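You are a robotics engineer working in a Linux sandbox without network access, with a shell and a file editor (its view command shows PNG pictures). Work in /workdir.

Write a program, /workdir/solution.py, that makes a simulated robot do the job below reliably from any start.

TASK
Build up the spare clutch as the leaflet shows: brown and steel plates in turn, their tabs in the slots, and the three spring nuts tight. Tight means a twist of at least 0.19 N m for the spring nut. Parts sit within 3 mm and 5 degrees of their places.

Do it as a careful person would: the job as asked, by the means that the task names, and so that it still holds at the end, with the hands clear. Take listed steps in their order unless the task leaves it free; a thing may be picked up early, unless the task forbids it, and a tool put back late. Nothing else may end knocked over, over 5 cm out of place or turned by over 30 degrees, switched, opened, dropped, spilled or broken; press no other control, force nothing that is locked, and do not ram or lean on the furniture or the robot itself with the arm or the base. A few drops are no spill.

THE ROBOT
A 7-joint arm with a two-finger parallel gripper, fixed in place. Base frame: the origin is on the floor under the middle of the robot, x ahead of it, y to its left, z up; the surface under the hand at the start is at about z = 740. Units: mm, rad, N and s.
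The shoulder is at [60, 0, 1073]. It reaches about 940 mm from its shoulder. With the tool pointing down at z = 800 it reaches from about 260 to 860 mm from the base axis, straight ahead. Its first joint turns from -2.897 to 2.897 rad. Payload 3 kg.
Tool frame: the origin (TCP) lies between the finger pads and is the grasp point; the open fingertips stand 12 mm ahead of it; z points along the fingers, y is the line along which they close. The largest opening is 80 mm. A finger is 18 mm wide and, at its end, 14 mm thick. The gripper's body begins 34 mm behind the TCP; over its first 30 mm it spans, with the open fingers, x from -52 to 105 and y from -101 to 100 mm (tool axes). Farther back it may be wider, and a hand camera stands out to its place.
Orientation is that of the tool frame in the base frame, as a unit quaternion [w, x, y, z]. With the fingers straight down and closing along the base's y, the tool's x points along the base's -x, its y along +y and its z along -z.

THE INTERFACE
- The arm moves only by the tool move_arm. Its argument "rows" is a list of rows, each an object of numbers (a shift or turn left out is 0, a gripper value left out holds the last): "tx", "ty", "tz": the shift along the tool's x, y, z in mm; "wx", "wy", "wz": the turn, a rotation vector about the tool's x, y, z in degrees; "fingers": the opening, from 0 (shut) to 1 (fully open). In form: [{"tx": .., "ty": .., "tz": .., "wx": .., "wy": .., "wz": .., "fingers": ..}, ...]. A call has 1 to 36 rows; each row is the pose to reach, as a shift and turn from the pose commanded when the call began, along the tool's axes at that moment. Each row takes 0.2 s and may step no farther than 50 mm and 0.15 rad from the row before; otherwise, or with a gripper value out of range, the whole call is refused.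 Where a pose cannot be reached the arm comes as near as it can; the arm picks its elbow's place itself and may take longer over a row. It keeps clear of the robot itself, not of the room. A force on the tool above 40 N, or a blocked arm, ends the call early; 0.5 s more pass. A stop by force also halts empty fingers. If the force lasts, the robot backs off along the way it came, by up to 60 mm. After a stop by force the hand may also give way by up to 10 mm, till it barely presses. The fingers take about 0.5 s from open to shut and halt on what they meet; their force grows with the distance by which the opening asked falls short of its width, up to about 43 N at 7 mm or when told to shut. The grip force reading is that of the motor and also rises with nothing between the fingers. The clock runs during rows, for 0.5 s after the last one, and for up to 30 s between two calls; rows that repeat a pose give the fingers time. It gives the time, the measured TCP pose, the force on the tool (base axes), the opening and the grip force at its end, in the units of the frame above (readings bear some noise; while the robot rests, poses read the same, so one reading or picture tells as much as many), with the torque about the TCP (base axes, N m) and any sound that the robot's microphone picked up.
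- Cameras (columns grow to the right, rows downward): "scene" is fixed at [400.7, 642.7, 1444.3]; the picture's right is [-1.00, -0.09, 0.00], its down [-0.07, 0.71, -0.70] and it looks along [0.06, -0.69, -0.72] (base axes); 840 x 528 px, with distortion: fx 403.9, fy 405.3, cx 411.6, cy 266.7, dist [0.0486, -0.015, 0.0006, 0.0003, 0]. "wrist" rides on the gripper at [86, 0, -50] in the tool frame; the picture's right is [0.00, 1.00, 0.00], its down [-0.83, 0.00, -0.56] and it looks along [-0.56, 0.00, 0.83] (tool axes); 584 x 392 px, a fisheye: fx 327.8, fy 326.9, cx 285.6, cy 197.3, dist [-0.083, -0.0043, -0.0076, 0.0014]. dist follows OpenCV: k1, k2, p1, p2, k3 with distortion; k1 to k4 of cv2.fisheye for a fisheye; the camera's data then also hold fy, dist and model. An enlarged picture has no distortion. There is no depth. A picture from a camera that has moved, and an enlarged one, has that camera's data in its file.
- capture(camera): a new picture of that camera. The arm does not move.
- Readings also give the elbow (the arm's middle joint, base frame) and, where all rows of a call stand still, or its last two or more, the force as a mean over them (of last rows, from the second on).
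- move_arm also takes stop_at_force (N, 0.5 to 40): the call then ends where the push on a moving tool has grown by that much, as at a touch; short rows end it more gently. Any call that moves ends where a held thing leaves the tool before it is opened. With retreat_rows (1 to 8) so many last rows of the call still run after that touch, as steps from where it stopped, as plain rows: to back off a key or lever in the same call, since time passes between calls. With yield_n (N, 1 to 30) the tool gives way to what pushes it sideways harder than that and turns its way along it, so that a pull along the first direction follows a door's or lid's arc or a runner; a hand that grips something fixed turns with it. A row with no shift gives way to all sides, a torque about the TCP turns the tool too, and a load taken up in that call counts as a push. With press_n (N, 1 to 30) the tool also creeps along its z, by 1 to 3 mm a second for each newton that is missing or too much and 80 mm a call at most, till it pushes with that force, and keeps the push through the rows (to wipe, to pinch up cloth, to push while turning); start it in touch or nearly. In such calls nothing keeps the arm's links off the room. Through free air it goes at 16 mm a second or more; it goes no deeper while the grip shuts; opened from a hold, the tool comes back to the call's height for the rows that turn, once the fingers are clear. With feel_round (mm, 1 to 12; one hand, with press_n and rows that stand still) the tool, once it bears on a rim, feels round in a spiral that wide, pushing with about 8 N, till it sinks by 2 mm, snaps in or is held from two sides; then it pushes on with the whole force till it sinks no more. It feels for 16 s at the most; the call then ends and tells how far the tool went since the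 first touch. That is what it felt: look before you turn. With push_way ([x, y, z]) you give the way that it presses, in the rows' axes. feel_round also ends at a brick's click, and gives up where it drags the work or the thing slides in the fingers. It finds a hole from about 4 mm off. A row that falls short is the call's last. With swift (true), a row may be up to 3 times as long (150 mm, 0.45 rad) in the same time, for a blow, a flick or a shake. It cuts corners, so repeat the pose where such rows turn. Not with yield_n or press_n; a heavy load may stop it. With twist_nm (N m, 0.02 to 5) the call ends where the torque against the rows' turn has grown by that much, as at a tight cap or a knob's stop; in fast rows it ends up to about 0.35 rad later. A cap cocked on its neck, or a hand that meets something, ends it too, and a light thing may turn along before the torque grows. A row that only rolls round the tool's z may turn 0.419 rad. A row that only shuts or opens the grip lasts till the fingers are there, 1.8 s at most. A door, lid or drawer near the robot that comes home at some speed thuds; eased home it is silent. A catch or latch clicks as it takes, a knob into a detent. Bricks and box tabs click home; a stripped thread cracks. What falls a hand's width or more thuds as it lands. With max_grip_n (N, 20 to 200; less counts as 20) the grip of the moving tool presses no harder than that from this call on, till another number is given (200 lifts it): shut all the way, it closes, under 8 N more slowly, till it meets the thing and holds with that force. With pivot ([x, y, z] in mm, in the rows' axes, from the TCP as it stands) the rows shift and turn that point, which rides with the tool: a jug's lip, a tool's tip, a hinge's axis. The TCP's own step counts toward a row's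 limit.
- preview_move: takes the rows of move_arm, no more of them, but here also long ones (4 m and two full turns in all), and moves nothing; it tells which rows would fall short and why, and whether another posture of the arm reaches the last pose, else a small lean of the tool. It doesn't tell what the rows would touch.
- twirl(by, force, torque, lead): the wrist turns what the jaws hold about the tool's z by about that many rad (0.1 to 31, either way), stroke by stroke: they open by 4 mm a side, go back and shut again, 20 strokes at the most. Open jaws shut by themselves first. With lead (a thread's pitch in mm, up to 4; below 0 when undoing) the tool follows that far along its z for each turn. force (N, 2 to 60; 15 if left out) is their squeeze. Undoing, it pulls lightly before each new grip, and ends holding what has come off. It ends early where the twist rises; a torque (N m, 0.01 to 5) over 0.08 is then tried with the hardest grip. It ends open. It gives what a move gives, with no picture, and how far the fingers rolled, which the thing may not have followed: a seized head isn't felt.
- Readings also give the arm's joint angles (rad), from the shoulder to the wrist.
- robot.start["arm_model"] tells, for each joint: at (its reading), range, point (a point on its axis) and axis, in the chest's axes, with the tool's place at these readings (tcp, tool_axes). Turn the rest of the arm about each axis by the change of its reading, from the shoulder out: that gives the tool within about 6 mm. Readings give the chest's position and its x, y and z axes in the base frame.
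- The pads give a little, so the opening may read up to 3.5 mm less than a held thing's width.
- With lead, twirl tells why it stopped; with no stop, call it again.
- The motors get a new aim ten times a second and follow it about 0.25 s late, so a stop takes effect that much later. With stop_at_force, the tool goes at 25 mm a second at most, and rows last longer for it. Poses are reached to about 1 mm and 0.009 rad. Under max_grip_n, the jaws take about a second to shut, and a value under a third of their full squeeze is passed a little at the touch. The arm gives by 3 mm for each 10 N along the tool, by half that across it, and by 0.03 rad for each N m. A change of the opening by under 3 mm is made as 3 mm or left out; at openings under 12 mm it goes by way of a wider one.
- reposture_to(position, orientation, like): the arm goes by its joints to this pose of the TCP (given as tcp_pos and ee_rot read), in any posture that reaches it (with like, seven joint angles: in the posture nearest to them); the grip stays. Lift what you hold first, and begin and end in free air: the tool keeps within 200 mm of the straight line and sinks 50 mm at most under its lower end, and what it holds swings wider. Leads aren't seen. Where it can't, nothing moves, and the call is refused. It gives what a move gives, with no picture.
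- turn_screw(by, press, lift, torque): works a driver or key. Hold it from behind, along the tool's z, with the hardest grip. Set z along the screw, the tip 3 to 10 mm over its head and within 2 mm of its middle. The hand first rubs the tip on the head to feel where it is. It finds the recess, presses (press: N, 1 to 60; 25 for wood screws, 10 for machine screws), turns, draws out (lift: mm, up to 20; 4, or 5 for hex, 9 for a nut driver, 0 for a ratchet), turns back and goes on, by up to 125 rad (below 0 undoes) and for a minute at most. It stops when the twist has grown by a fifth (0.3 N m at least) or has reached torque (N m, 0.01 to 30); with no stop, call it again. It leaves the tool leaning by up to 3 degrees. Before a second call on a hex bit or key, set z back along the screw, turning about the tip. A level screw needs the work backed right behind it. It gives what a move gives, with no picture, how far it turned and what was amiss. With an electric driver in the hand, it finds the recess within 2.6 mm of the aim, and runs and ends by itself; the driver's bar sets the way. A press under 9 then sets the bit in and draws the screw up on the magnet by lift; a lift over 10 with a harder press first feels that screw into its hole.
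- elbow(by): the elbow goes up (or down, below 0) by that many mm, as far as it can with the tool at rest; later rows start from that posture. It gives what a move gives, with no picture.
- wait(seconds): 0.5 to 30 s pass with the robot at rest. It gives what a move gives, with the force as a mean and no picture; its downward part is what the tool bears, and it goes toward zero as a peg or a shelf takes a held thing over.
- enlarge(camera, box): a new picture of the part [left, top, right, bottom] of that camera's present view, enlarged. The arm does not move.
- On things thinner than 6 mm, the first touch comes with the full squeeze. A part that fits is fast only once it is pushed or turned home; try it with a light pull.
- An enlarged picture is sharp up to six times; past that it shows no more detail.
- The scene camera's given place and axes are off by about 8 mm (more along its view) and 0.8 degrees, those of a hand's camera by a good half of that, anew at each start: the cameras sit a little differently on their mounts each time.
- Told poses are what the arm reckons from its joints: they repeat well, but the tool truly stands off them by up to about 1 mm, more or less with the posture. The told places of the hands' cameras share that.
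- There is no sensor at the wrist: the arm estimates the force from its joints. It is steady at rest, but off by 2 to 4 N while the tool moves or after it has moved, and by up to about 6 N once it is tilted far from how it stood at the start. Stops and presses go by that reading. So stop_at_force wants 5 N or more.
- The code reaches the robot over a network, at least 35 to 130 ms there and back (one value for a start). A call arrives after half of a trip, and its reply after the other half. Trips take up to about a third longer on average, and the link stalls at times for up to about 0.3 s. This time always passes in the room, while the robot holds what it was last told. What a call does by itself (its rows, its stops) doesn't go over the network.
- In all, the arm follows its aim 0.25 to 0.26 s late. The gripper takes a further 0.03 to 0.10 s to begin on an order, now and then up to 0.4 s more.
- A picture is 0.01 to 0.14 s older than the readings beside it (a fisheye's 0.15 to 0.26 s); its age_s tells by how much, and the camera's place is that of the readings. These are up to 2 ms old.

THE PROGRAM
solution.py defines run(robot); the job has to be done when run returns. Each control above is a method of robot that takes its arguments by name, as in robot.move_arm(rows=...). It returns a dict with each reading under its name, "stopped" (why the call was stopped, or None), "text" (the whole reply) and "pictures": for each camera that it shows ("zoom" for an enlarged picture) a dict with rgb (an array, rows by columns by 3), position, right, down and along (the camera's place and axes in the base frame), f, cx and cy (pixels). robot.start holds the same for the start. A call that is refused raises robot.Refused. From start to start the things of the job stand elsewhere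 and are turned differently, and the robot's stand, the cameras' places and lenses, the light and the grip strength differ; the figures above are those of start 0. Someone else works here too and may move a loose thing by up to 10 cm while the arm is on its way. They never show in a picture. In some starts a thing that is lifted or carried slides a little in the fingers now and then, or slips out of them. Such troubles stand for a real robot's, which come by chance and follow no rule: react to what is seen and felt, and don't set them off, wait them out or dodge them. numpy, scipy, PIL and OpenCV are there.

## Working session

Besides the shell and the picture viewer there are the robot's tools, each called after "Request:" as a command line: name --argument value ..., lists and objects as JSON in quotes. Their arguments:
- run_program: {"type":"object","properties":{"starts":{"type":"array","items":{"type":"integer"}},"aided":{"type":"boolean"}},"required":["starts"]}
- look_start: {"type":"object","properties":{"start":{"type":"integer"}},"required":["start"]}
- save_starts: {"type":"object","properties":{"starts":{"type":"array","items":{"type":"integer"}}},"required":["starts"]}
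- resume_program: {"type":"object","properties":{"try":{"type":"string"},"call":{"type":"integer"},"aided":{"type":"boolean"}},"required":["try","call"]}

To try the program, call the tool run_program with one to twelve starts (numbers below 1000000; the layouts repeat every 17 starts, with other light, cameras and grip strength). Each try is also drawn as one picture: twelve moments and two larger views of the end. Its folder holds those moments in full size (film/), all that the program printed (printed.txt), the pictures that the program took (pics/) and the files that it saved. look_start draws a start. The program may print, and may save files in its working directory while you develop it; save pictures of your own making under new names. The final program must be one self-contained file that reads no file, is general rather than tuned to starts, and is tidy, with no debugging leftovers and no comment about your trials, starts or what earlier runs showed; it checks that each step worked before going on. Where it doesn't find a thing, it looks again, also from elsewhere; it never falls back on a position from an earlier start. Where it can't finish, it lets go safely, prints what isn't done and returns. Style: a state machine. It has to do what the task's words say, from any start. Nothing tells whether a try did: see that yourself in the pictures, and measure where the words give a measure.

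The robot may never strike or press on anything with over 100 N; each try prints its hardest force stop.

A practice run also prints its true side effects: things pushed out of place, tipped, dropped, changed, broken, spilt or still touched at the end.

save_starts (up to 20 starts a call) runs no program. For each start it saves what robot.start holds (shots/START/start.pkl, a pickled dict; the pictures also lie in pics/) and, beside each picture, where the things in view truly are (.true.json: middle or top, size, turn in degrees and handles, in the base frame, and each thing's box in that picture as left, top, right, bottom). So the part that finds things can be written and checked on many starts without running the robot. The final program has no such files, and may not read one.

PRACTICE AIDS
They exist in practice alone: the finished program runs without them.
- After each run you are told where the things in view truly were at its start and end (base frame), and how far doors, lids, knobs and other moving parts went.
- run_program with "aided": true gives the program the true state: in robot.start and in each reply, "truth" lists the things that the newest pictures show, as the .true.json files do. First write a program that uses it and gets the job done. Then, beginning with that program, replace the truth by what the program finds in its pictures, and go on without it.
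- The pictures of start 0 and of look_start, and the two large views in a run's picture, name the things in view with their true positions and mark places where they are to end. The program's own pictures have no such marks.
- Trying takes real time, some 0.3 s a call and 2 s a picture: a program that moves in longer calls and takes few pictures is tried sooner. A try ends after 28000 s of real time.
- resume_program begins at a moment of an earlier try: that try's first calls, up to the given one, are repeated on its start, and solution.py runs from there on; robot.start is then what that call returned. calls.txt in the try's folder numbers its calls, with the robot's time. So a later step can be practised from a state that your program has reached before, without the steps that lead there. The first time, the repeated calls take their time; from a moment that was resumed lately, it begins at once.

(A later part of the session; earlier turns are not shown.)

```bash
cd /workdir; cat src/30_shapes.py src/40_vision.py
```

```text
# ----------------------------------------------------------------------------------------------
# The shapes of the things, as the edges that a camera sees of them
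# ----------------------------------------------------------------------------------------------

SKIN_STEP = 0.65


def arc(radius, z, count, centre=(0, 0), first=0.0, last=360.0):
    """Edge samples: rows of a point and the edge's direction there."""
    a = np.radians(first + (last - first) * (np.arange(count) + 0.5) / count)
    return np.c_[centre[0] + radius * np.cos(a), centre[1] + radius * np.sin(a), np.full(count, z),
                 -np.sin(a), np.cos(a), np.zeros(count)]


def line(start, end, count):
    start, end = np.array(start, float), np.array(end, float)
    share = (np.arange(count)[:, None] + 0.5) / count
    return np.c_[start + share * (end - start), np.tile(unit(end - start), (count, 1))]


def repeated(edges, times):
    edges = np.vstack(edges)
    rotations = [turn(z=360.0 * k / times) for k in range(times)]
    return np.vstack([np.c_[edges[:, :3] @ r.T, edges[:, 3:] @ r.T] for r in rotations])


def rectangle(x, y, half_x, half_y, z, spacing):
    corners = [(x - half_x, y - half_y, z), (x + half_x, y - half_y, z),
               (x + half_x, y + half_y, z), (x - half_x, y + half_y, z)]
    return np.vstack([line(a, b, max(1, round(math.dist(a, b) / spacing)))
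                      for a, b in zip(corners, corners[1:] + corners[:1])])


def cylindrical(points):
    """Radius, angle from the nearest multiple of 60 degrees, and height."""
    x, y, z = np.moveaxis(points, -1, 0)
    return np.hypot(x, y), np.abs(wrap(np.degrees(np.arctan2(y, x)), 60.0)), z


def slab(x, y, half_x, half_y, height, slope=0.0):
    """Points that cover a rectangle, level or rising along x."""
    u, v = np.mgrid[-half_x:half_x + 0.1:SKIN_STEP, -half_y:half_y + 0.1:SKIN_STEP].reshape(2, -1)
    return np.c_[x + u, y + v, height + slope * u]


class Shape:
    """Sharp edges, upright tubes (x, y, radius, bottom, top) whose outline depends on the viewer,
    a test for points within the body, by which hidden edges are left out, and further top faces."""

    def __init__(self, name, edges, inside=None, tubes=(), tops=(), depth=70.0):
        self.name, self.edges, self.inside, self.tubes, self.tops = name, np.vstack(edges), inside, tubes, tops
        self.radius = np.linalg.norm(self.edges[:, :3], axis=1).max()
        self.steps = np.r_[np.arange(0.8, 6.0, 0.6), np.arange(6.0, depth, 1.5)]

    def skin(self):
        """Points all over the surface."""
        points = list(self.tops)
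        if self.inside is not None:
            span = min(self.radius + 1, 68.0)
            across = np.arange(-span, span, SKIN_STEP, dtype=np.float32)
            heights = np.arange(max(self.edges[:, 2].min(), -10) - 2.45, self.edges[:, 2].max() + 2, SKIN_STEP,
                                dtype=np.float32)
            cells = np.stack(np.meshgrid(across, across, heights), axis=-1)
            solid = self.inside(cells)
            points.append(cells[solid & ~ndimage.binary_erosion(solid)])
        return np.vstack(points)

    def bounds(self):
        return self.skin.min(axis=0) - SKIN_STEP, self.skin.max(axis=0) + SKIN_STEP

    def tones(self, view):
        """The image in which to look for the edges."""
        return view.tones

    def outlines(self, eye):
        edges = [self.edges]
        for x, y, radius, bottom, top in self.tubes:
            towards = eye - (x, y, 0)
            side = math.degrees(math.acos(min(1.0, radius / max(math.hypot(*towards[:2]), 1e-6))))
            for angle in (heading(towards) - side, heading(towards) + side):
                foot = polar(radius, angle) + (x, y, 0)
                edges.append(line(foot + bottom * UP, foot + top * UP, 8))
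        return np.vstack(edges)

    def seen_from(self, eye):
        edges = self.outlines(eye)
        if self.inside is None:
            return edges
        rays = edges[:, None, :3] + unit(eye - edges[:, :3])[:, None] * self.steps[:, None]
        return edges[~self.inside(rays).any(axis=1)]


class Coil(Shape):
    """A spring, whose `edges` are the middle lines of its end turns. Only its red outline counts."""

    def tones(self, view):
        return view.redness

    def seen_from(self, eye):
        edges = self.outlines(eye)
        turns, sides = edges[:len(self.edges)], edges[len(self.edges):]
        across = unit(np.cross(turns[:, 3:], eye - turns[:, :3]))
        across *= np.sign((across[:, :2] * turns[:, :2]).sum(axis=1, keepdims=True))
        outer = across[:, 2] * turns[:, 2] > 0
        return np.vstack([sides, np.c_[turns[:, :3] + WIRE_RADIUS * across, turns[:, 3:]][outer]])


# The basket's frame: on its axis, on its floor; slots at multiples of 60 degrees from x, label at +y.
BASKET_FLOOR = 44.0                                     # above the table
BASE_TOP, BASE_HALF = -33.0, 80.0
WALL = (52.9, 57.5, 19.0, 7.5)                          # inner radius, outer radius, height, half a slot
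HUB = (31.5, 36.5, 12.0, 7.1)
BOSS_TOP, BOSS_RADIUS = 6.0, 10.6
STUD_ANGLES = (30.0, 150.0, 270.0)
STUDS = [polar(22.0, angle) for angle in STUD_ANGLES]
STUD_SHOULDER, STUD_TOP = 30.5, 46.0
CHAMFER = 1.3


def crown_edges(inner, outer, height, slot):
    rim = height - CHAMFER
    edges = [arc(radius, z, 12, first=end, last=60 - end) for radius, z, end in (
        (inner, rim, slot), (outer, rim, slot), (inner, 0, slot),
        (inner + CHAMFER, height, slot + 2), (outer - CHAMFER, height, slot + 2))]
    for angle in (slot, 60 - slot):
        edges += [line(polar(inner, angle, 0), polar(inner, angle, rim), 5),
                  line(polar(outer, angle, 0), polar(outer, angle, rim), 5),
                  line(polar(inner, angle, rim), polar(outer, angle, rim), 4),
                  line(polar(inner, angle, 0), polar(outer, angle, 0), 2)]
    return repeated(edges, 6)


def inside_basket(points):
    r, angle, z = cylindrical(points)
    inside = (z < -0.1) & (z > -22) & (r < np.where(z < -8, 67.0, 57.4))
    for inner, outer, height, slot in (WALL, HUB):
        depth = np.minimum(np.minimum(r - inner, outer - r), np.radians(angle - slot) * r)
        inside |= (depth > 0.1) & (z > -1) & (z < height - 0.1) & (z < height - CHAMFER + depth - 0.1)
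    inside |= (z > -1) & (z < BOSS_TOP - 0.1) & (r > 4.2) & (r < 9.1)
    for x, y, _ in STUDS:
        thickness = np.where(z < STUD_SHOULDER, 3.8, 2.8)
        inside |= (z > -1) & (z < STUD_TOP - 0.1) & (np.hypot(points[..., 0] - x, points[..., 1] - y) < thickness)
    return inside


BASKET = Shape(
    "basket",
    [crown_edges(*WALL), crown_edges(*HUB), arc(4.2, BOSS_TOP, 16), arc(3.1, BOSS_TOP - 1.1, 16),
     repeated([line(polar(BOSS_RADIUS, 0, z), polar(BOSS_RADIUS, 60, z), 5) for z in (0, BOSS_TOP)], 6),
     repeated([line((BASE_HALF, -68, BASE_TOP), (BASE_HALF, 68, BASE_TOP), 30)], 4)]
    + [arc(radius, z, 14, stud) for stud in STUDS for radius, z in ((2.0, STUD_TOP), (4.0, STUD_SHOULDER), (4.0, 0))],
    inside_basket,
    [(x, y, radius, bottom, top) for x, y, _ in STUDS
     for radius, bottom, top in ((4.0, 1, STUD_SHOULDER - 1), (3.0, STUD_SHOULDER + 3, STUD_TOP - 2))],
    [slab(0, 0, BASE_HALF, BASE_HALF, BASE_TOP)])

# The plates' frames: on the axis, on the underside; tabs at multiples of 60 degrees from x.
RING_INNER, RING_OUTER = 37.5, 51.8
BROWN_THICKNESS, STEEL_THICKNESS = 3.0, 2.0


def inside_ring(thickness, tab_from, tab_to, half_width):
    def inside(points):
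        r, angle, z = cylindrical(points)
        tab = (r > tab_from + 0.2) & (r < tab_to - 0.2) & (r * np.sin(np.radians(angle)) < half_width - 0.2) & (z < 1.95)
        return (tab | (r > RING_INNER + 0.1) & (r < RING_OUTER - 0.1)) & (z > 0.05) & (z < thickness - 0.05)
    return inside


def tab_edges(root, tip, half_width, z):
    return [line((tip, -half_width, z), (tip, half_width, z), 7)] + [
        line((root, y, z), (tip, y, z), 5) for y in (-half_width, half_width)]


BROWN = Shape(
    "brown plate",
    [arc(38.3, BROWN_THICKNESS, 72), arc(RING_INNER, 0.3, 60),
     repeated([arc(RING_OUTER, z, 12, first=8, last=52) for z in (0, BROWN_THICKNESS)], 6),
     repeated(tab_edges(52.3, 57.5, 6.5, 2.2), 6),
     repeated([line((39.5, y, BROWN_THICKNESS), (50.5, y, BROWN_THICKNESS), 4) for y in (-0.77, 0.77)], 18)],
    inside_ring(BROWN_THICKNESS, 51.0, 57.5, 6.5), depth=8.0)

STEEL = Shape(
    "steel plate",
    [arc(RING_OUTER, z, 84) for z in (0, STEEL_THICKNESS)]
    + [repeated([arc(RING_INNER, z, 10, first=7, last=53) for z in (0, STEEL_THICKNESS)]
                + tab_edges(37.0, 32.45, 3.5, STEEL_THICKNESS), 6)],
    inside_ring(STEEL_THICKNESS, 32.45, 38.0, 3.5), depth=8.0)

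# The pressure plate's frame: on the axis, on the underside; its holes lie where the basket's studs do.
COVER_RADIUS, COVER_THICKNESS, KNOB_RADIUS, KNOB_TOP = 51.6, 3.6, 11.5, 20.0


def inside_cover(points):
    r, _, z = cylindrical(points)
    inside = (r < COVER_RADIUS - 0.1) & (z > 0.1) & (z < COVER_THICKNESS - 0.3)
    for x, y, _ in STUDS:
        inside &= np.hypot(points[..., 0] - x, points[..., 1] - y) > 4.6
    return inside | (r < KNOB_RADIUS - 0.2) & (z > 0.1) & (z < KNOB_TOP - 0.2) & (r + z < KNOB_RADIUS + KNOB_TOP - 1.2)


COVER = Shape(
    "pressure plate",
    [arc(COVER_RADIUS, 0, 72), arc(COVER_RADIUS, 3.4, 72), arc(47.8, 4.9, 48), arc(42.1, 4.9, 48),
     arc(KNOB_RADIUS - 1, KNOB_TOP, 24), arc(KNOB_RADIUS, KNOB_TOP - 1, 24), arc(KNOB_RADIUS, COVER_THICKNESS, 24),
     repeated([line((x, 13, 4.9), (x, 41, 4.9), 8) for x in (-1.0, 1.0)], 3)]
    + [arc(4.5, z, 24, stud) for stud in STUDS for z in (0, COVER_THICKNESS)],
    inside_cover, [(0, 0, KNOB_RADIUS, 5, KNOB_TOP - 1)], depth=45.0)

# The small parts' frames: on the axis, z upwards as they are fitted.
# The pusher's origin is the middle of its head, the spring's its middle, the nut's its underside.
HEAD_RADIUS, HEAD_HALF, STEM_RADIUS, STEM_END = 8.0, 4.6, 3.0, -10.4
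SPRING_RADIUS, SPRING_BORE, SPRING_HALF, WIRE_RADIUS = 7.5, 5.1, 9.0, 1.4
FLANGE_RADIUS, FLANGE_TOP, HEX_RADIUS, HEX_FLATS, NUT_TOP, NUT_BORE = 8.5, 1.5, 5.8, 10.0, 11.0, 3.3


def inside_pusher(points):
    r, _, z = cylindrical(points)
    head = (r < HEAD_RADIUS - 0.1) & (abs(z) < HEAD_HALF - 0.1) & (r + abs(z) < HEAD_RADIUS + HEAD_HALF - 1.1)
    return head | (r < STEM_RADIUS - 0.1) & (z < 0) & (z > STEM_END + 0.5)


def inside_spring(points):
    r, _, z = cylindrical(points)
    return (r < SPRING_RADIUS - 0.3) & (r > SPRING_BORE + 0.3) & (abs(z) < SPRING_HALF - 0.2)


def inside_nut(points):
    r, angle, z = cylindrical(points)
    hexagon = r * np.cos(np.radians(30 - angle)) < HEX_FLATS / 2 - 0.1
    flange = (r < FLANGE_RADIUS - 0.1) & (z < FLANGE_TOP - 0.1)
    return (z > 0.1) & (z < NUT_TOP - 0.1) & (r > NUT_BORE + 0.1) & (hexagon | flange)


PUSHER = Shape(
    "pusher",
    [arc(radius, z, 28) for radius, z in ((HEAD_RADIUS - 1, HEAD_HALF), (HEAD_RADIUS, HEAD_HALF - 1),
                                          (HEAD_RADIUS, 0.5 - HEAD_HALF), (HEAD_RADIUS - 0.5, -HEAD_HALF))]
    + [arc(STEM_RADIUS, -HEAD_HALF, 14), arc(STEM_RADIUS, STEM_END + 1, 14), arc(STEM_RADIUS - 1, STEM_END, 14)],
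    inside_pusher, [(0, 0, HEAD_RADIUS, -3.5, 3), (0, 0, STEM_RADIUS, STEM_END + 1, -HEAD_HALF)], depth=20.0)

SPRING = Coil(
    "spring", [arc(SPRING_RADIUS - WIRE_RADIUS, side * (SPRING_HALF - WIRE_RADIUS), 48) for side in (-1, 1)],
    inside_spring, [(0, 0, SPRING_RADIUS - 0.3, WIRE_RADIUS - SPRING_HALF, SPRING_HALF - WIRE_RADIUS)])

NUT = Shape(
    "nut",
    [arc(FLANGE_RADIUS, 0, 32), arc(FLANGE_RADIUS, FLANGE_TOP, 32), arc(NUT_BORE, NUT_TOP, 18), arc(NUT_BORE, 0, 18),
     repeated([line(polar(HEX_RADIUS, 0, NUT_TOP), polar(HEX_RADIUS, 60, NUT_TOP), 6),
               line(polar(HEX_RADIUS, 0, FLANGE_TOP), polar(HEX_RADIUS, 60, FLANGE_TOP), 3),
               line(polar(HEX_RADIUS, 0, FLANGE_TOP), polar(HEX_RADIUS, 0, NUT_TOP), 6)], 6)],
    inside_nut, depth=20.0)

# The boards' frames: in the middle of the top face. Fittings are (x, y, half x, half y, height).
BOARD_HALF, BOARD_THICKNESS, RAIL_HEIGHT = 150.0, 9.0, 8.0
PLATE_SEATS = [(73, 73), (-73, -73), (-73, 73), (73, -73)]
SPRING_SEATS = [(75.5, 75), (-71.5, 75)]
PLATE_FITTINGS = [(x + side, y, 3, 49, RAIL_HEIGHT) for x, y in PLATE_SEATS for side in (-28, 28)]
SPRING_FITTINGS = ([(x + side, y, 3, 49, RAIL_HEIGHT) for x, y in SPRING_SEATS for side in (-28, 28)]
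                   + [(-119.5, -25, 11.5, 11.5, 12)] + [(x, -25, 4, 4, 8) for x in (-59, -9, 41)]
                   + [(x, -72, 2.8, 2.8, 6) for x in (-119, -71, -23)])


def board_shape(name, fittings):
    edges = [repeated([line((BOARD_HALF, -135, 0), (BOARD_HALF, 135, 0), 60)], 4)]
    edges += [rectangle(*fitting, 5.0) for fitting in fittings]
    return Shape(name, edges, tops=[slab(0, 0, BOARD_HALF, BOARD_HALF, 0)] + [slab(*fitting) for fitting in fittings])


PLATE_BOARD, SPRING_BOARD = board_shape("plate board", PLATE_FITTINGS), board_shape("spring board", SPRING_FITTINGS)

# The leaflet's frame: in the middle of its foot, x pointing backwards.
LEAFLET_SLOPE = 1.9
LEAFLET = Shape(
    "leaflet",
    [line((x, -205, x * LEAFLET_SLOPE), (x, 205, x * LEAFLET_SLOPE), count) for x, count in ((1, 120), (46, 60))]
    + [line((3, y, 3 * LEAFLET_SLOPE), (50, y, 50 * LEAFLET_SLOPE), count)
       for y, count in ((-210, 45), (-101, 15), (0, 15), (101, 15), (210, 45))],
    tops=[slab(68, 0, 70, 212, 70 * LEAFLET_SLOPE, LEAFLET_SLOPE), slab(166, 0, 28, 212, 266)])


def driver_shape():
    """The nut driver's frame lies in the middle of its axis, x pointing to the socket."""
    profile = [(-115, 0), (-114, 7), (-111, 12.5), (-106, 16), (-99, 17.3), (-63, 17.3), (-48, 16), (-33, 13.3),
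               (-25, 13.2), (-16, 14.3), (-11, 13), (-8, 9), (-7, 3.6), (86, 3.6), (93, 6.6), (116, 6.6)]
    edges = [line((x0, side * r0, 0), (x1, side * r1, 0), round(math.hypot(x1 - x0, r1 - r0) / 3))
             for (x0, r0), (x1, r1) in zip(profile, profile[1:]) for side in (-1, 1)]
    edges += [line((x, -10, z), (x, 10, z), 10) for x, z in ((-99, 14), (-32, 11))]
    points = slab(0, 0, 116, 18, 0)
    heights = np.interp(points[:, 0], *zip(*profile)) ** 2 - points[:, 1] ** 2
    return Shape("nut driver", edges, tops=[(points + np.sqrt(np.abs(heights))[:, None] * UP)[heights > 0]])


DRIVER, DRIVER_AXIS = driver_shape(), 15.0


def fingers_shape(gap):
    """The edges that the hand's camera sees of the fingertips, in the tool's frame."""
    edges = np.vstack([line((8.5, 2, 10), (8.5, 12, 10), 12), line((9, 9.25, -5), (9, 9.25, 8.5), 16),
                       line((9, 1.5, -5.48), (9, 7.5, -5.48), 8), line((-8.3, 1.5, -5.6), (-8.3, 7, -5.6), 8),
                       line((-7, 8.1, -5.6), (8, 8.1, -5.6), 12), line((9, 14.2, -5), (9, 14.1, 8.5), 16)])
    edges[:, 1] += gap / 2
    return Shape("fingers", [edges, edges * (1, -1, 1, 1, -1, 1)])


class Thing:
    """A shape at a pose."""

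    def __init__(self, shape, frame):
        self.shape, self.frame = shape, frame

    @property
    def position(self):
        return self.frame[:3, 3]

    @property
    def axis(self):
        return self.frame[:3, 2]

    def skin(self, every=1):
        return apply(self.frame, self.shape.skin[::every])


def within(things):
    """A test for points that lie within any of these things."""
    def test(points):
        inside = np.zeros(points.shape[:-1], bool)
        for thing in things:
            local = apply(inverse(thing.frame), points)
            near = ((local > thing.shape.bounds[0]) & (local < thing.shape.bounds[1])).all(axis=-1)
            inside[near] |= thing.shape.inside(local[near])
        return inside
    return test


# ----------------------------------------------------------------------------------------------
# Pictures
# ----------------------------------------------------------------------------------------------

# Colours as (log red/green, log blue/green) under neutral light.
GREEN, WOOD, BLUE = (-0.34, -0.18), (0.17, -0.35), (-0.31, 0.29)


def camera_pose(picture):
    axes = np.array([picture["right"], picture["down"], picture["along"]]).T
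    return pose(picture["position"], Rotation.from_matrix(axes).as_matrix())


def lens_project(lens, local):
    """The pixels of points given in the camera's own frame."""
    k = lens.get("dist")
    if lens.get("model") == "fisheye":
        radius = np.hypot(local[..., 0], local[..., 1]) + 1e-9
        angle = np.arctan2(radius, local[..., 2])
        scale = angle * np.polyval([k[3], k[2], k[1], k[0], 1.0], angle ** 2) / radius
    else:
        scale = 1.0 / np.maximum(local[..., 2], 1e-3)
        if k is not None:
            square = np.minimum((local[..., 0] ** 2 + local[..., 1] ** 2) * scale ** 2, 3.0)
            scale = scale * (1.0 + k[0] * square + k[1] * square ** 2)
    return local[..., :2] * scale[..., None] * (lens["f"], lens.get("fy", lens["f"])) + (lens["cx"], lens["cy"])


def sample(image, pixels):
    pixels = np.clip(pixels, -1e4, 1e4).astype(np.float32)
    return cv2.remap(image, pixels[..., 0], pixels[..., 1], cv2.INTER_LINEAR, borderMode=cv2.BORDER_REPLICATE)


def chroma(rgb):
    logs = np.log(rgb + 4.0)
    return np.stack([logs[..., 0] - logs[..., 1], logs[..., 2] - logs[..., 1]], axis=-1)


def likeness(colours, colour, spread=0.12):
    return np.exp(-0.5 * (((colours - colour) / spread) ** 2).sum(axis=-1))


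def hand_hides(local, gap):
    """Which of these points, given in the tool's frame, lie within the fingers or the hand."""
    x, y, z = abs(local[..., 0]), abs(local[..., 1]) - gap / 2, local[..., 2]
    flare = np.clip(-6.0 - z, 0.0, 19.0) * 0.65
    finger = (x < 9.6 + flare / 7) & (y > -1.6) & (y < 14.8 + flare) & (z < FINGERTIP + 0.5)
    return finger | (x < 25) & (z < -33)


class Grid:
    """A square of cells on a level plane; columns run along x and rows along y."""

    def __init__(self, centre, half, cell):
        self.cell, self.z = cell, centre[2]
        self.count = 2 * math.ceil(half / cell) + 1
        self.corner = np.array(centre[:2], float) - cell * (self.count // 2)

    def point(self, column, row):
        return np.stack(np.broadcast_arrays(self.corner[0] + self.cell * column, self.corner[1] + self.cell * row,
                                            self.z), axis=-1)

    def points(self):
        return self.point(*np.meshgrid(np.arange(self.count), np.arange(self.count)))


class View:
    """A picture with the camera's pose, and for the hand's camera the tool's pose and opening."""

    def __init__(self, picture, camera, tool=None, gap=None, cast=(0.0, 0.0)):
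        self.lens = {key: value for key, value in picture.items() if key != "rgb"}
        self.rgb = np.asarray(picture["rgb"], np.float32)
        self.camera, self.tool, self.gap, self.cast = camera, tool, gap, np.array(cast)
        self.tones = cv2.GaussianBlur(16.0 * np.sqrt(self.rgb), (0, 0), 0.7)
        grain = np.median(np.linalg.norm(self.tones[::3, 2::3] - self.tones[::3, 1:-1:3], axis=-1))
        self.contrast = max(4.0, 2.5 * grain)

    def redness(self):
        red = chroma(cv2.GaussianBlur(self.rgb, (0, 0), 0.7))[..., 0] - np.float32(self.cast[0])
        return 30.0 * np.tanh((cv2.GaussianBlur(red, (0, 0), 0.7)[..., None] - 0.58) / 0.12) * np.ones(3, np.float32)

    @property
    def eye(self):
        return self.camera[:3, 3]

    def project(self, points):
        return lens_project(self.lens, (points - self.eye) @ self.camera[:3, :3])

    def pixels_per_mm(self, point):
        local = (point - self.eye) @ self.camera[:3, :3]
        return self.lens["f"] / math.sqrt(abs(local[2]) * np.linalg.norm(local))

    def shows(self, points, margin=4):
        """Which points lie within the picture and not behind the hand."""
        height, width = self.rgb.shape[:2]
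        pixels = self.project(points)
        shown = (pixels > margin).all(axis=-1) & (pixels < (width - 1 - margin, height - 1 - margin)).all(axis=-1)
        shown &= (points - self.eye) @ self.camera[:3, 2] > 1.0
        if self.tool is not None:
            eye = apply(inverse(self.tool), self.eye)
            ray = apply(inverse(self.tool), points) - eye
            for x in (9.5, 5.0, 0.0, -5.0, -9.5):
                share = (x - eye[0]) / np.minimum(ray[..., 0], -1e-6)
                shown &= (share > 1.0) | ~hand_hides(eye + ray * share[..., None], self.gap)
        return shown

    def flatten(self, image, grid):
        """The image as it falls on the grid's plane, and which cells the picture shows."""
        points = grid.points()
        blur = 0.45 * grid.cell * self.pixels_per_mm(points[grid.count // 2, grid.count // 2])
        if blur > 0.6:
            image = cv2.GaussianBlur(image, (0, 0), blur)
        return sample(image, self.project(points)), self.shows(points)

    def colours(self, grid):
        rgb, shown = self.flatten(self.rgb, grid)
        return chroma(rgb) - self.cast, shown

    def colours_at(self, points):
        return chroma(sample(cv2.blur(self.rgb, (3, 3)), self.project(points)[None])[0]) - self.cast

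    def middle(self, z):
        """The point at this height that lies in the middle of the picture."""
        height, width = self.rgb.shape[:2]
        ray = ((width / 2 - self.lens["cx"]) / self.lens["f"], (height / 2 - self.lens["cy"]) / self.lens["f"], 1.0)
        return self.onto_plane(apply(self.camera, ray), z)

    def onto_plane(self, points, z):
        rays = points - self.eye
        return self.eye + rays * ((z - self.eye[2]) / rays[..., 2:])

    def balance(self):
        """Takes the colour cast from the green of the table."""
        colours = chroma(cv2.blur(self.rgb, (5, 5))[::3, ::3]).reshape(-1, 2)
        green = np.array(GREEN) + (0.05, -0.08)
        for reach in (0.2, 0.14, 0.1, 0.07):
            near = np.linalg.norm(colours - green, axis=1) < reach
            if near.sum() < 300:
                return
            green = np.median(colours[near], axis=0)
        self.cast = green - GREEN


def visible_edges(shape, frame, view, cover=None):
    """The points and directions of the edges that the view shows of a shape at this pose.
    `cover` tells which points of the room lie within other things that may hide it."""
    edges = shape.seen_from(apply(inverse(frame), view.eye))
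    points, directions = apply(frame, edges[:, :3]), edges[:, 3:] @ frame[:3, :3].T
    shown = view.shows(points)
    if cover is not None:
        steps = np.r_[0.8, 1.5, np.arange(2.5, 70.0, 1.5)]
        shown &= ~cover(points[:, None] + unit(view.eye - points)[:, None] * steps[:, None]).any(axis=1)
    return points[shown], directions[shown]


def search(shape, view, frames, reach, cell, keep=1):
    """Slides the shape, from each of these poses, up to `reach` along x and y over the picture and
    scores how well the picture's edges run along the shape's. Gives the best (score, pose) pairs."""
    centre = frames[0][:3, 3]
    half = math.ceil(1.3 * shape.radius / cell) + 2
    grid = Grid(centre, reach + half * cell, cell)
    tones, shown = view.flatten(shape.tones(view), grid)
    dx, dy = cv2.Sobel(tones, -1, 1, 0, scale=0.25), cv2.Sobel(tones, -1, 0, 1, scale=0.25)
    energy = (dx * dx + dy * dy).sum(axis=-1) + (1.5 * view.contrast) ** 2
    field = np.dstack([(dy * dy - dx * dx).sum(axis=-1), -2 * (dx * dy).sum(axis=-1)]) / energy[..., None]
    field = cv2.GaussianBlur((field * shown[..., None]).astype(np.float32), (0, 0), 0.7)
    found = []
    for frame in frames:
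        edges = shape.seen_from(apply(inverse(frame), view.eye))
        points = apply(frame, edges[:, :3])
        flat = view.onto_plane(points, grid.z)
        along = view.onto_plane(points + 0.1 * edges[:, 3:] @ frame[:3, :3].T, grid.z) - flat
        double = 2 * np.arctan2(along[:, 1], along[:, 0])
        cells = np.clip(np.round((flat - centre)[:, :2] / cell).astype(int) + half, 0, 2 * half)
        template = np.zeros((2 * half + 1, 2 * half + 1, 2), np.float32)
        np.add.at(template, (cells[:, 1], cells[:, 0]), np.c_[np.cos(double), np.sin(double)] / len(cells))
        scores = cv2.matchTemplate(field, template, cv2.TM_CCORR)
        row, column = np.unravel_index(scores.argmax(), scores.shape)
        found.append((float(scores.max()), shifted(frame, grid.point(column + half, row + half) - centre)))
    return sorted(found, key=lambda pair: -pair[0])[:keep]


def nearest_edges(view, tones, points, directions, spread):
    """For each edge sample, the picture's edge next to it: its offset along the sample's normal in
    pixels, how clear it is (0 to 1), and the normals."""
    pixels = view.project(points)
    along = unit(view.project(points + 0.1 * directions) - pixels)
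    normals = np.c_[-along[:, 1], along[:, 0]]
    offsets = np.arange(-int(2.5 * spread) - 3, int(2.5 * spread) + 3.1, 0.5)
    across = pixels[:, None] + normals[:, None] * offsets[:, None]
    profile = sum(sample(tones, across + along[:, None] * step) for step in (-2, -1, 0, 1, 2)) / 5
    slope = np.linalg.norm(profile[:, 2:] - profile[:, :-2], axis=2)
    before, peak, after, offsets = slope[:, :-2], slope[:, 1:-1], slope[:, 2:], offsets[2:-2]
    merit = (peak >= before) * (peak > after) * peak ** 2 / (peak ** 2 + view.contrast ** 2)
    merit = merit * np.exp(-0.5 * (offsets / spread) ** 2)
    best = np.arange(len(points)), merit.argmax(axis=1)
    bend = np.minimum(before[best] - 2 * peak[best] + after[best], -1e-6)
    return offsets[best[1]] + np.clip(0.25 * (before[best] - after[best]) / bend, -0.5, 0.5), merit[best], normals


def refine(shape, views, frame, slack, spreads=(1.5, 1.0, 0.7, 0.5, 0.3, 0.2), cover=None, axes=None):
    """Fits the shape's edges to the pictures, starting from `frame`. `slack` says how far the pose
    is expected to be off, along and about `axes` (the base's, if not given); `spreads` how far from
    each edge to look, round by round. Gives the pose and the share of edges that were found."""
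    axes = np.eye(3) if axes is None else axes
    total, quality = np.zeros(6), 0.0
    for index, spread in enumerate(list(spreads) + [spreads[-1]]):
        if index % 3 == 0:
            local = [(apply(inverse(frame), points), directions @ frame[:3, :3])
                     for points, directions in (visible_edges(shape, frame, view, cover) for view in views)]
        normal_matrix = np.diag(1.0 / np.square(slack))
        gradient, merits = -normal_matrix @ total, []
        for view, (points, directions) in zip(views, local):
            if len(points) < 8:
                continue
            points = apply(frame, points)
            pixels = max(1.0, spread * view.pixels_per_mm(frame[:3, 3]))
            offsets, merit, normals = nearest_edges(view, shape.tones(view), points, directions @ frame[:3, :3].T, pixels)
            slopes = np.stack([((view.project(points + 0.01 * axis) - view.project(points)) * normals).sum(axis=1)
                               for axis in axes.T], axis=1) / 0.01
            jacobian = np.c_[slopes, np.radians(np.cross((points - frame[:3, 3]) @ axes, slopes))]
            weights = merit / (2.0 + 0.5 * pixels) ** 2
            normal_matrix += jacobian.T @ (jacobian * weights[:, None])
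            gradient += jacobian.T @ (offsets * weights)
            merits.append(merit)
        if not merits:
            return frame, 0.0
        step = np.linalg.solve(normal_matrix, gradient)
        total += step
        frame = pose(frame[:3, 3] + axes @ step[:3], turn(*(axes @ step[3:])) @ frame[:3, :3])
        quality = float(np.concatenate(merits).mean())
    return frame, quality


class Eye:
    """The hand's camera and its pose on the tool."""

    def __init__(self, robot, arm):
        self.robot, self.arm = robot, arm
        picture = robot.start["pictures"]["wrist"]
        self.lens = {key: value for key, value in picture.items() if key != "rgb"}
        self.size = np.array(picture["rgb"].shape[1::-1])
        self.mount = inverse(arm.pose) @ camera_pose(picture)
        self.cast = np.zeros(2)

    def view_of(self, picture):
        return View(picture, self.arm.pose @ self.mount, self.arm.pose, self.arm.gap, self.cast)

    def whole(self):
        return self.view_of(self.robot.capture(camera="wrist")["pictures"]["wrist"])

    def zoom(self, centre, radius):
        """An enlarged picture of the ball of this radius about a point."""
        local = apply(inverse(self.arm.pose @ self.mount), centre)
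        middle = np.clip(lens_project(self.lens, local), 20, self.size - 20)
        half = max(48.0, self.lens["f"] * math.atan(radius / np.linalg.norm(local)))
        box = np.r_[np.maximum(middle - half, 0), np.minimum(middle + half, self.size - 1)]
        reply = self.robot.enlarge(camera="wrist", box=[int(round(value)) for value in box])
        return self.view_of(reply["pictures"]["zoom"])

    def aimed_at(self, point, distance, yaw, pitch=0.0, rise=0.0):
        """The tool pose at which the camera sees the point from that far, `rise` degrees above the
        middle of its picture."""
        rotation = hand_rotation(yaw, pitch)
        ray = rotation @ self.mount[:3, :3] @ turn(x=rise) @ UP
        return pose(point - distance * ray - rotation @ self.mount[:3, 3], rotation)
```

```bash
cd /workdir; cat src/45_calib.py src/50_layout.py src/52_parts.py src/55_terrain.py src/57_find.py
```

```text
def meeting_point(rays):
    """The point nearest to some lines of sight, each from an eye through a point; if they run alike,
    near the first of these points."""
    matrix, vector = 0.002 * np.eye(3), 0.002 * rays[0][1]
    for eye, point in rays:
        across = np.eye(3) - np.outer(unit(point - eye), unit(point - eye))
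        matrix, vector = matrix + across, vector + across @ point
    return np.linalg.solve(matrix, vector)


def locate(shape, views, frames, reach, cell, slack, tries=3, cover=None):
    """Searches the first view from these poses, and fits the best few finds to all views. Gives the
    best pose and its quality."""
    fits = []
    for _, frame in search(shape, views[0], frames, reach, cell, tries):
        rays = [(view.eye, search(shape, view, [frame], 6 * cell if view is views[0] else 10, cell)[0][1][:3, 3])
                for view in views]
        fits.append(refine(shape, views, pose(meeting_point(rays), frame[:3, :3]), slack, cover=cover))
    return max(fits, key=lambda pair: pair[1])


def calibrate(sightings, fingers, mount):
    """The camera's pose on the tool and the basket's pose in the room. `fingers` is the tool's pose as
    the camera saw it, `sightings` are pairs of a tool pose and the basket's pose as the camera saw it
    from there. Also gives each sighting's misfit."""
    first = sightings[0][0] @ mount @ sightings[0][1]
    marks = np.array([polar(50.0, angle, 15.0) for angle in (0, 90, 180, 270)])
    tips = np.array([(5.0, 49.0, -2.0), (5.0, -49.0, -2.0)])

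    def unpack(values):
        return (mount @ pose(values[:3], turn(*values[3:6])),
                pose(first[:3, 3] + values[6:9], turn(z=heading(first[:, 0]) + values[9])))

    def misfits(values):
        camera, basket = unpack(values)
        return np.array([apply(tool @ camera @ seen, marks) - apply(basket, marks) for tool, seen in sightings])

    def residuals(values):
        misfit = misfits(values)
        offsets = misfit.mean(axis=1, keepdims=True)
        return np.r_[offsets.ravel() / 0.35, (misfit - offsets).ravel() / 0.25, values[:3] / 6.0, values[3:6] / 0.6,
                     (apply(unpack(values)[0] @ fingers, tips) - tips).ravel() / 0.1]

    values = optimize.least_squares(residuals, np.zeros(10), loss="soft_l1").x
    return (*unpack(values), np.linalg.norm(misfits(values), axis=-1).mean(axis=1))


# ----------------------------------------------------------------------------------------------
# Finding the table and the large things on it
# ----------------------------------------------------------------------------------------------

TABLE_GUESS = 740.0


class Table:
    """The table top's frame (x pointing away from the robot) and its half depth and half length."""

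    def __init__(self, frame, half):
        self.frame, self.half, self.height = frame, half, frame[2, 3]

    def inset(self, points):
        """How far within the table's edges these points lie."""
        return (self.half - np.abs(apply(inverse(self.frame), points)[..., :2])).min(axis=-1)


def disc(radius):
    return np.uint8(np.hypot(*np.mgrid[-radius:radius + 1, -radius:radius + 1]) < radius + 0.3)


def ring_mean(image, inner, outer):
    """For each cell, the image's mean over the ring between these radii (in cells) round it."""
    radius = np.hypot(*np.mgrid[-int(outer):int(outer) + 1, -int(outer):int(outer) + 1])
    ring = ((radius >= inner) & (radius <= outer)).astype(np.float32)
    return cv2.filter2D(image.astype(np.float32), -1, ring / ring.sum(), borderType=cv2.BORDER_CONSTANT)


def spot_basket(view):
    """Where the picture shows a blue base amid table and boards, and how well (0 to 1)."""
    grid = Grid((450, 150, TABLE_GUESS + BASKET_FLOOR + BASE_TOP), 750, 5.0)
    colours, shown = view.colours(grid)
    blue = likeness(colours, BLUE, 0.15) * shown
    ground = np.maximum(likeness(colours, GREEN), likeness(colours, WOOD)) * shown
    scores = ring_mean(blue, 12, 18) * ring_mean(ground, 22, 28) * (1 - ring_mean(ground, 0, 16)) ** 2
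    row, column = np.unravel_index(scores.argmax(), scores.shape)
    return float(scores.max()), grid.point(column, row) - BASE_TOP * UP


def mosaic(views, grid):
    """The colours on a plane, each cell from the camera nearest to it, and which cells were seen."""
    colours, nearest = np.zeros((grid.count, grid.count, 2)), np.full((grid.count, grid.count), np.inf)
    for view in views:
        seen, shown = view.colours(grid)
        distance = np.where(shown, np.linalg.norm(grid.points() - view.eye, axis=-1), np.inf)
        colours[distance < nearest] = seen[distance < nearest]
        nearest = np.minimum(nearest, distance)
    return colours, np.isfinite(nearest)


def find_table(views, centre):
    """The smallest rectangle round the green that is seen at the height of this point."""
    grid = Grid(centre, 850, 4.0)
    colours, seen = mosaic(views, grid)
    green = cv2.morphologyEx(np.uint8(seen & (likeness(colours, GREEN) > 0.4)), cv2.MORPH_OPEN, np.ones((7, 7)))
    rows, columns = np.nonzero(green)
    if len(rows) < 5000:
        raise Setback("the table is not to be seen")
    points = grid.point(columns, rows)
    yaw = min(np.arange(-45, 45, 0.5) + heading(centre), key=lambda a: np.ptp(points @ turn(z=a), axis=0)[:2].prod())
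    local = points @ turn(z=yaw)
    middle = turn(z=yaw) @ (local.min(axis=0) + local.max(axis=0)) / 2
    return Table(pose(middle, turn(z=yaw)), np.ptp(local, axis=0)[:2] / 2)


def nearest_view(views, point):
    return min(views, key=lambda view: flat_distance(view.eye, point) + 1e3 * (not view.shows(point)))


def find_boards(views, table):
    """The poses and the qualities of the fit of the plate board and of the spring board."""
    grid = Grid(table.frame[:3, 3] + BOARD_THICKNESS * UP, 750, 5.0)
    colours, seen = mosaic(views, grid)
    wood = np.float32(seen * (likeness(colours, WOOD, 0.2) - 2 * likeness(colours, GREEN)))
    cells = Grid((0, 0, 0), 1.5 * BOARD_HALF, grid.cell).points()
    yaws = np.arange(0, 90, 3.0)
    scores = np.array([cv2.filter2D(wood, -1, np.float32(np.abs(cells @ turn(z=yaw)).max(axis=-1) < BOARD_HALF),
                                    borderType=cv2.BORDER_CONSTANT) for yaw in yaws])
    fits = []
    for _ in range(2):
        index, row, column = np.unravel_index(scores.argmax(), scores.shape)
        centre = grid.point(column, row)
        scores[:, np.linalg.norm(grid.points() - centre, axis=-1) < 1.9 * BOARD_HALF] = -np.inf
        view = nearest_view(views, centre)
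        frames = [pose(centre, turn(z=yaws[index] + quarter + step))
                  for quarter in (0, 90, 180, 270) for step in (-3, -2, -1, 0, 1, 2, 3)]
        fits.append([locate(shape, [view], frames, 20, 1.5, (4, 4, 0.5, 0.1, 0.1, 2), 2)
                     for shape in (PLATE_BOARD, SPRING_BOARD)])
    return max(((fits[0][0], fits[1][1]), (fits[1][0], fits[0][1])), key=lambda pair: pair[0][1] + pair[1][1])


def find_leaflet(view, table):
    """The pose of the leaflet, which stands facing the robot in the back half of the table."""
    frames = [table.frame @ pose((130, 0, 0), turn(z=yaw)) for yaw in np.arange(-15, 15.1, 1.5)]
    rough = search(LEAFLET, view, frames, 200, 3.0)[0][1]
    frames = [rough @ pose(rotation=turn(z=yaw)) for yaw in np.arange(-4, 4.1, 1.0)]
    return locate(LEAFLET, [view], frames, 40, 1.5, (5, 5, 0.5, 0.1, 0.1, 2), 2)


# ----------------------------------------------------------------------------------------------
# Finding the loose things
# ----------------------------------------------------------------------------------------------

class Looks:
    """How a kind of thing shows from above: its colour and the spread of that, the radii between
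    which it has that colour, the tilts at which it may lie, and the turns about its axis that differ."""

    def __init__(self, colour, spread, radii, tilts, spins):
        self.colour, self.spread, self.radii, self.tilts, self.spins = colour, spread, radii, tilts, spins


LEAST_QUALITY = 0.42
METAL = (0.0, -0.02), (0.11, 0.14)
LOOKS = {
    DRIVER: Looks((0.2, -0.95), (0.14, 0.3), (0, 12), (0,), range(0, 360, 3)),
    COVER: Looks(*METAL, (0, 50), (0, 15), range(0, 120, 5)),
    BROWN: Looks((0.45, -0.47), (0.07, 0.12), (39, 50), (0, 15), range(0, 60, 3)),
    STEEL: Looks(*METAL, (39, 50), (0,), range(0, 60, 3)),
    PUSHER: Looks((0.23, -0.9), (0.13, 0.25), (0, 7), (0, 46, 90, 135, 180), (0,)),
    SPRING: Looks((1.15, -0.1), (0.4, 0.22), (0, 7), (0, 30, 60, 90), (0,)),
    NUT: Looks(*METAL, (0, 7), (0, 35, 70, 105, 140, 180), range(0, 60, 12))}


def is_small(shape):
    return shape.radius < 20


def resting_poses(shape, ground, tilt):
    """The poses in which the shape may lie at this tilt on this point of the ground."""
    lean = turn(y=tilt)
    height = DRIVER_AXIS if shape is DRIVER else -(shape.edges[:, :3] @ lean[2]).min()
    yaws = (0,) if tilt % 180 == 0 else range(0, 360, 20 if is_small(shape) else 60)
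    return [pose(ground + height * UP, turn(z=yaw) @ lean @ turn(z=spin - yaw))
            for yaw in yaws for spin in LOOKS[shape].spins]


def identify(shape, views, ground, reach, cover=None, likely=None):
    """Finds how the shape lies near this point of the ground. Of the ways that fit, it takes the one
    that accounts for most edges. Gives the pose and its quality."""
    cell = 0.4 if is_small(shape) else 1.0
    slack = (4, 4, 4) + ((0.1, 0.1, 3) if shape is DRIVER else (15, 15, 15))
    guesses = [resting_poses(shape, ground, tilt) for tilt in LOOKS[shape].tilts] + [[likely]] * (likely is not None)
    fits = [locate(shape, views, frames, reach, cell, slack, 2, cover) for frames in guesses]
    frame, quality = max(fits, key=lambda fit: (fit[1] - 0.45) * sum(
        len(visible_edges(shape, fit[0], view)[0]) for view in views))
    if shape is SPRING and tilt_of(frame) > 90:
        frame = frame @ pose(rotation=turn(x=180))
    return frame, quality


def outline_mask(view, grid, things, margin):
    """The cells of the grid in front of which the view shows one of these things."""
    mask = np.zeros((grid.count, grid.count), np.uint8)
    for thing in things:
        cells = np.rint((view.onto_plane(thing.skin(), grid.z)[:, :2] - grid.corner) / grid.cell).astype(int)
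        cells = cells[((cells >= 0) & (cells < grid.count)).all(axis=1)]
        mask[cells[:, 1], cells[:, 0]] = 1
    return cv2.dilate(mask, np.ones((3, 3)), iterations=round(margin / grid.cell)) > 0


def colour_spots(shape, view, grid, free):
    """Where the free cells of the grid have the shape's colour: pairs of a score (0 to 1) and a point."""
    looks = LOOKS[shape]
    colours, shown = view.colours(grid)
    match = likeness(colours, looks.colour, looks.spread) * shown * free
    inner, outer = np.array(looks.radii) / grid.cell
    scores = ring_mean(match, inner, outer) - ring_mean(match, 1.2 * outer + 4, 1.2 * outer + 8)
    if inner > 0:
        scores -= 0.7 * ring_mean(match, 0, 0.8 * inner)
    rows, columns = np.nonzero((scores > 0.15) & (scores == ndimage.maximum_filter(scores, int(2 * outer))))
    return list(zip(scores[rows, columns], grid.point(columns, rows)))


# ----------------------------------------------------------------------------------------------
# Keeping the hand clear
# ----------------------------------------------------------------------------------------------

def box_points(low, high, spacing):
    """Points on the faces of a box."""
    axes = [np.linspace(a, b, math.ceil((b - a) / spacing) + 1) for a, b in zip(low, high)]
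    points = np.stack(np.meshgrid(*axes), axis=-1).reshape(-1, 3)
    return points[((points == low) | (points == high)).any(axis=1)]


def finger_points():
    """One finger, with y counted from its pad."""
    points = np.vstack([box_points((-9, 0, -6), (9, 14.2, FINGERTIP), 2.0), box_points((-9, 0, -34), (9, 14.2, -6), 3.5)])
    flare = np.clip(-6.0 - points[:, 2], 0.0, 19.0) / 19.0
    return points * np.c_[1 + flare / 6, 1 + flare * 0.85, np.ones(len(points))]


def body_points():
    """The hand's body, its fittings, the camera and the wrist, all with some mm to spare."""
    camera = box_points((-18, -20, -33), (18, 20, 3), 5.0) @ turn(y=-34).T + (85, 0, -56)
    wrist = [arc(radius, z, count)[:, :3] for radius, count, levels in ((50, 40, range(-100, -165, -8)),
                                                                        (100, 60, range(-150, -300, -12)))
             for z in levels]
    return np.vstack([box_points((-23, -104, -45), (23, 104, -31), 4.0), box_points((-32, -104, -105), (32, 104, -45), 7.0),
                      box_points((-56, -20, -83), (-28, 20, -40), 4.0), box_points((28, -16, -96), (85, 16, -66), 6.0),
                      camera] + wrist)


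FINGER_POINTS, BODY_POINTS = finger_points(), body_points()


@functools.lru_cache(maxsize=32)
def hand_points(gap, narrow=None):
    """The hand with its fingers at this opening, or at all openings from `narrow` to it."""
    gaps = [gap] if narrow is None else [gap, narrow]
    return np.vstack([(FINGER_POINTS + (0, value / 2, 0)) * (1, side, 1) for value in gaps for side in (1, -1)]
                     + [BODY_POINTS])


HAND_CORNERS = hand_points(0.0)[spatial.ConvexHull(hand_points(0.0)).vertices]


class Terrain:
    """The height of everything over the table, in cells of a millimetre, with walls at its back and
    sides. Whatever is above it can rise straight up."""

    MARGINS = (0, 1, 2, 4, 8, 16)
    WALL_HEIGHT = 3000.0

    def __init__(self, table, things):
        self.frame = table.frame @ pose((-table.half[0] - 60, -table.half[1], 0))
        heights = np.full((int(2 * table.half[0]) + 60, int(2 * table.half[1])), table.height, np.float32)
        self.layers = [heights]
        for thing in things:
            points = thing.skin()
            np.maximum.at(heights, self.cells(points), points[:, 2].astype(np.float32))
        for step in np.diff(self.MARGINS):
            self.layers.append(cv2.dilate(self.layers[-1], disc(step)))
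        for layer in self.layers:
            layer[-8:] = layer[:, :8] = layer[:, -8:] = self.WALL_HEIGHT

    def cells(self, points):
        local = np.rint((points - self.frame[:3, 3]) @ self.frame[:3, :2]).astype(int)
        return tuple(np.moveaxis(np.clip(local, 0, np.array(self.layers[0].shape) - 1), -1, 0))

    def height(self, points, margin=0):
        """The highest thing within the margin of each point."""
        return self.layers[self.MARGINS.index(margin)][self.cells(np.asarray(points))]

    def buries(self, points):
        return points[..., 2] < self.height(points) - 0.8

    def lift(self, points, margin=0):
        """How far the points have to rise to be above everything within the margin."""
        return float((self.height(points, margin) - points[:, 2]).max())

    def room(self, points, above=0.6):
        """How far these points could all move sideways without touching anything; -1 if they do touch."""
        cells, room = self.cells(points), -1
        for margin, layer in zip(self.MARGINS, self.layers):
            if (points[:, 2] < layer[cells] + above).any():
                break
            room = margin
        return room

    def in_sight(self, eye, points):
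        """The share of the points that nothing hides from the eye."""
        rays = points[:, None] + unit(eye - points)[:, None] * np.arange(2.0, 130.0, 2.0)[:, None]
        return 1.0 - self.buries(rays).any(axis=1).mean()

    def level_spots(self, radius, step=10):
        """Points round which the ground is level for this radius."""
        kernel = disc(math.ceil(radius / step))
        heights = self.layers[self.MARGINS.index(8)][::step, ::step]
        rows, columns = np.nonzero(cv2.dilate(heights, kernel) - cv2.erode(heights, kernel) < 1.5)
        points = apply(self.frame, np.c_[step * rows, step * columns, np.zeros(len(rows))])
        return np.c_[points[:, :2], self.height(points)]


@functools.lru_cache(maxsize=4)
def terrain_of(table, *things):
    return Terrain(table, things)


def find_loose(views, table, fixed, wanted, masked):
    """Looks for as many things of each shape as are wanted, the large ones first. `fixed` are the
    things known to stand on the table; in front of the `masked` ones it does not look."""
    grids = [Grid(view.middle(table.height + 17), 200, 1.5) for view in views]
    free = [(table.inset(grid.points()) > 8) & ~outline_mask(view, grid, masked, 3.0) for view, grid in zip(views, grids)]
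    found = []
    for shape in (shape for shape in LOOKS if wanted[shape] > 0):
        terrain = terrain_of(table, *fixed, *found)
        spots = [(score, point, index) for index, view in enumerate(views)
                 for score, point in colour_spots(shape, view, grids[index], free[index])
                 if terrain.height(point, 4) < table.height + 60]
        fits, tried = [], []
        for score, point, index in sorted(spots, key=lambda spot: -spot[0]):
            seen = [views[index].onto_plane(thing.position, point[2]) for _, _, thing in fits]
            if any(flat_distance(point, other) < 0.4 * shape.radius + 7 for other in seen + tried):
                continue
            if len(tried) > 3 or len(fits) >= wanted[shape] and score < 0.7 * fits[wanted[shape] - 1][0]:
                break
            ground = np.r_[point[:2], terrain.height(point + polar(LOOKS[shape].radii[0], 45))]
            others = sorted((view for view in views if view is not views[index] and view.shows(point, 25)),
                            key=lambda view: flat_distance(view.eye, point))
            frame, quality = identify(shape, [views[index]] + others[:2], ground, 30 if shape is DRIVER else 12,
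                                      terrain.buries)
            thing = Thing(shape, frame)
            if VERBOSE: print('   spot', shape.name, round(score, 2), point.round(), len(others), 'q', round(quality, 2), frame[:3, 3].round(1), round(tilt_of(frame)), round(terrain.lift(thing.skin(7), 1), 1))  # DEV
            if quality < LEAST_QUALITY or abs(terrain.lift(thing.skin(7), 1)) > 20:
                tried.append(point)
            elif all(np.linalg.norm(thing.position - other.position) > 10 for _, _, other in fits):
                fits.append((score, quality, thing))
        things = [thing for _, _, thing in sorted(fits, key=lambda fit: -fit[0] - 2 * fit[1])[:wanted[shape]]]
        free = [cells & ~outline_mask(view, grid, things, 3.0) for cells, view, grid in zip(free, views, grids)]
        found += things
    return found
```

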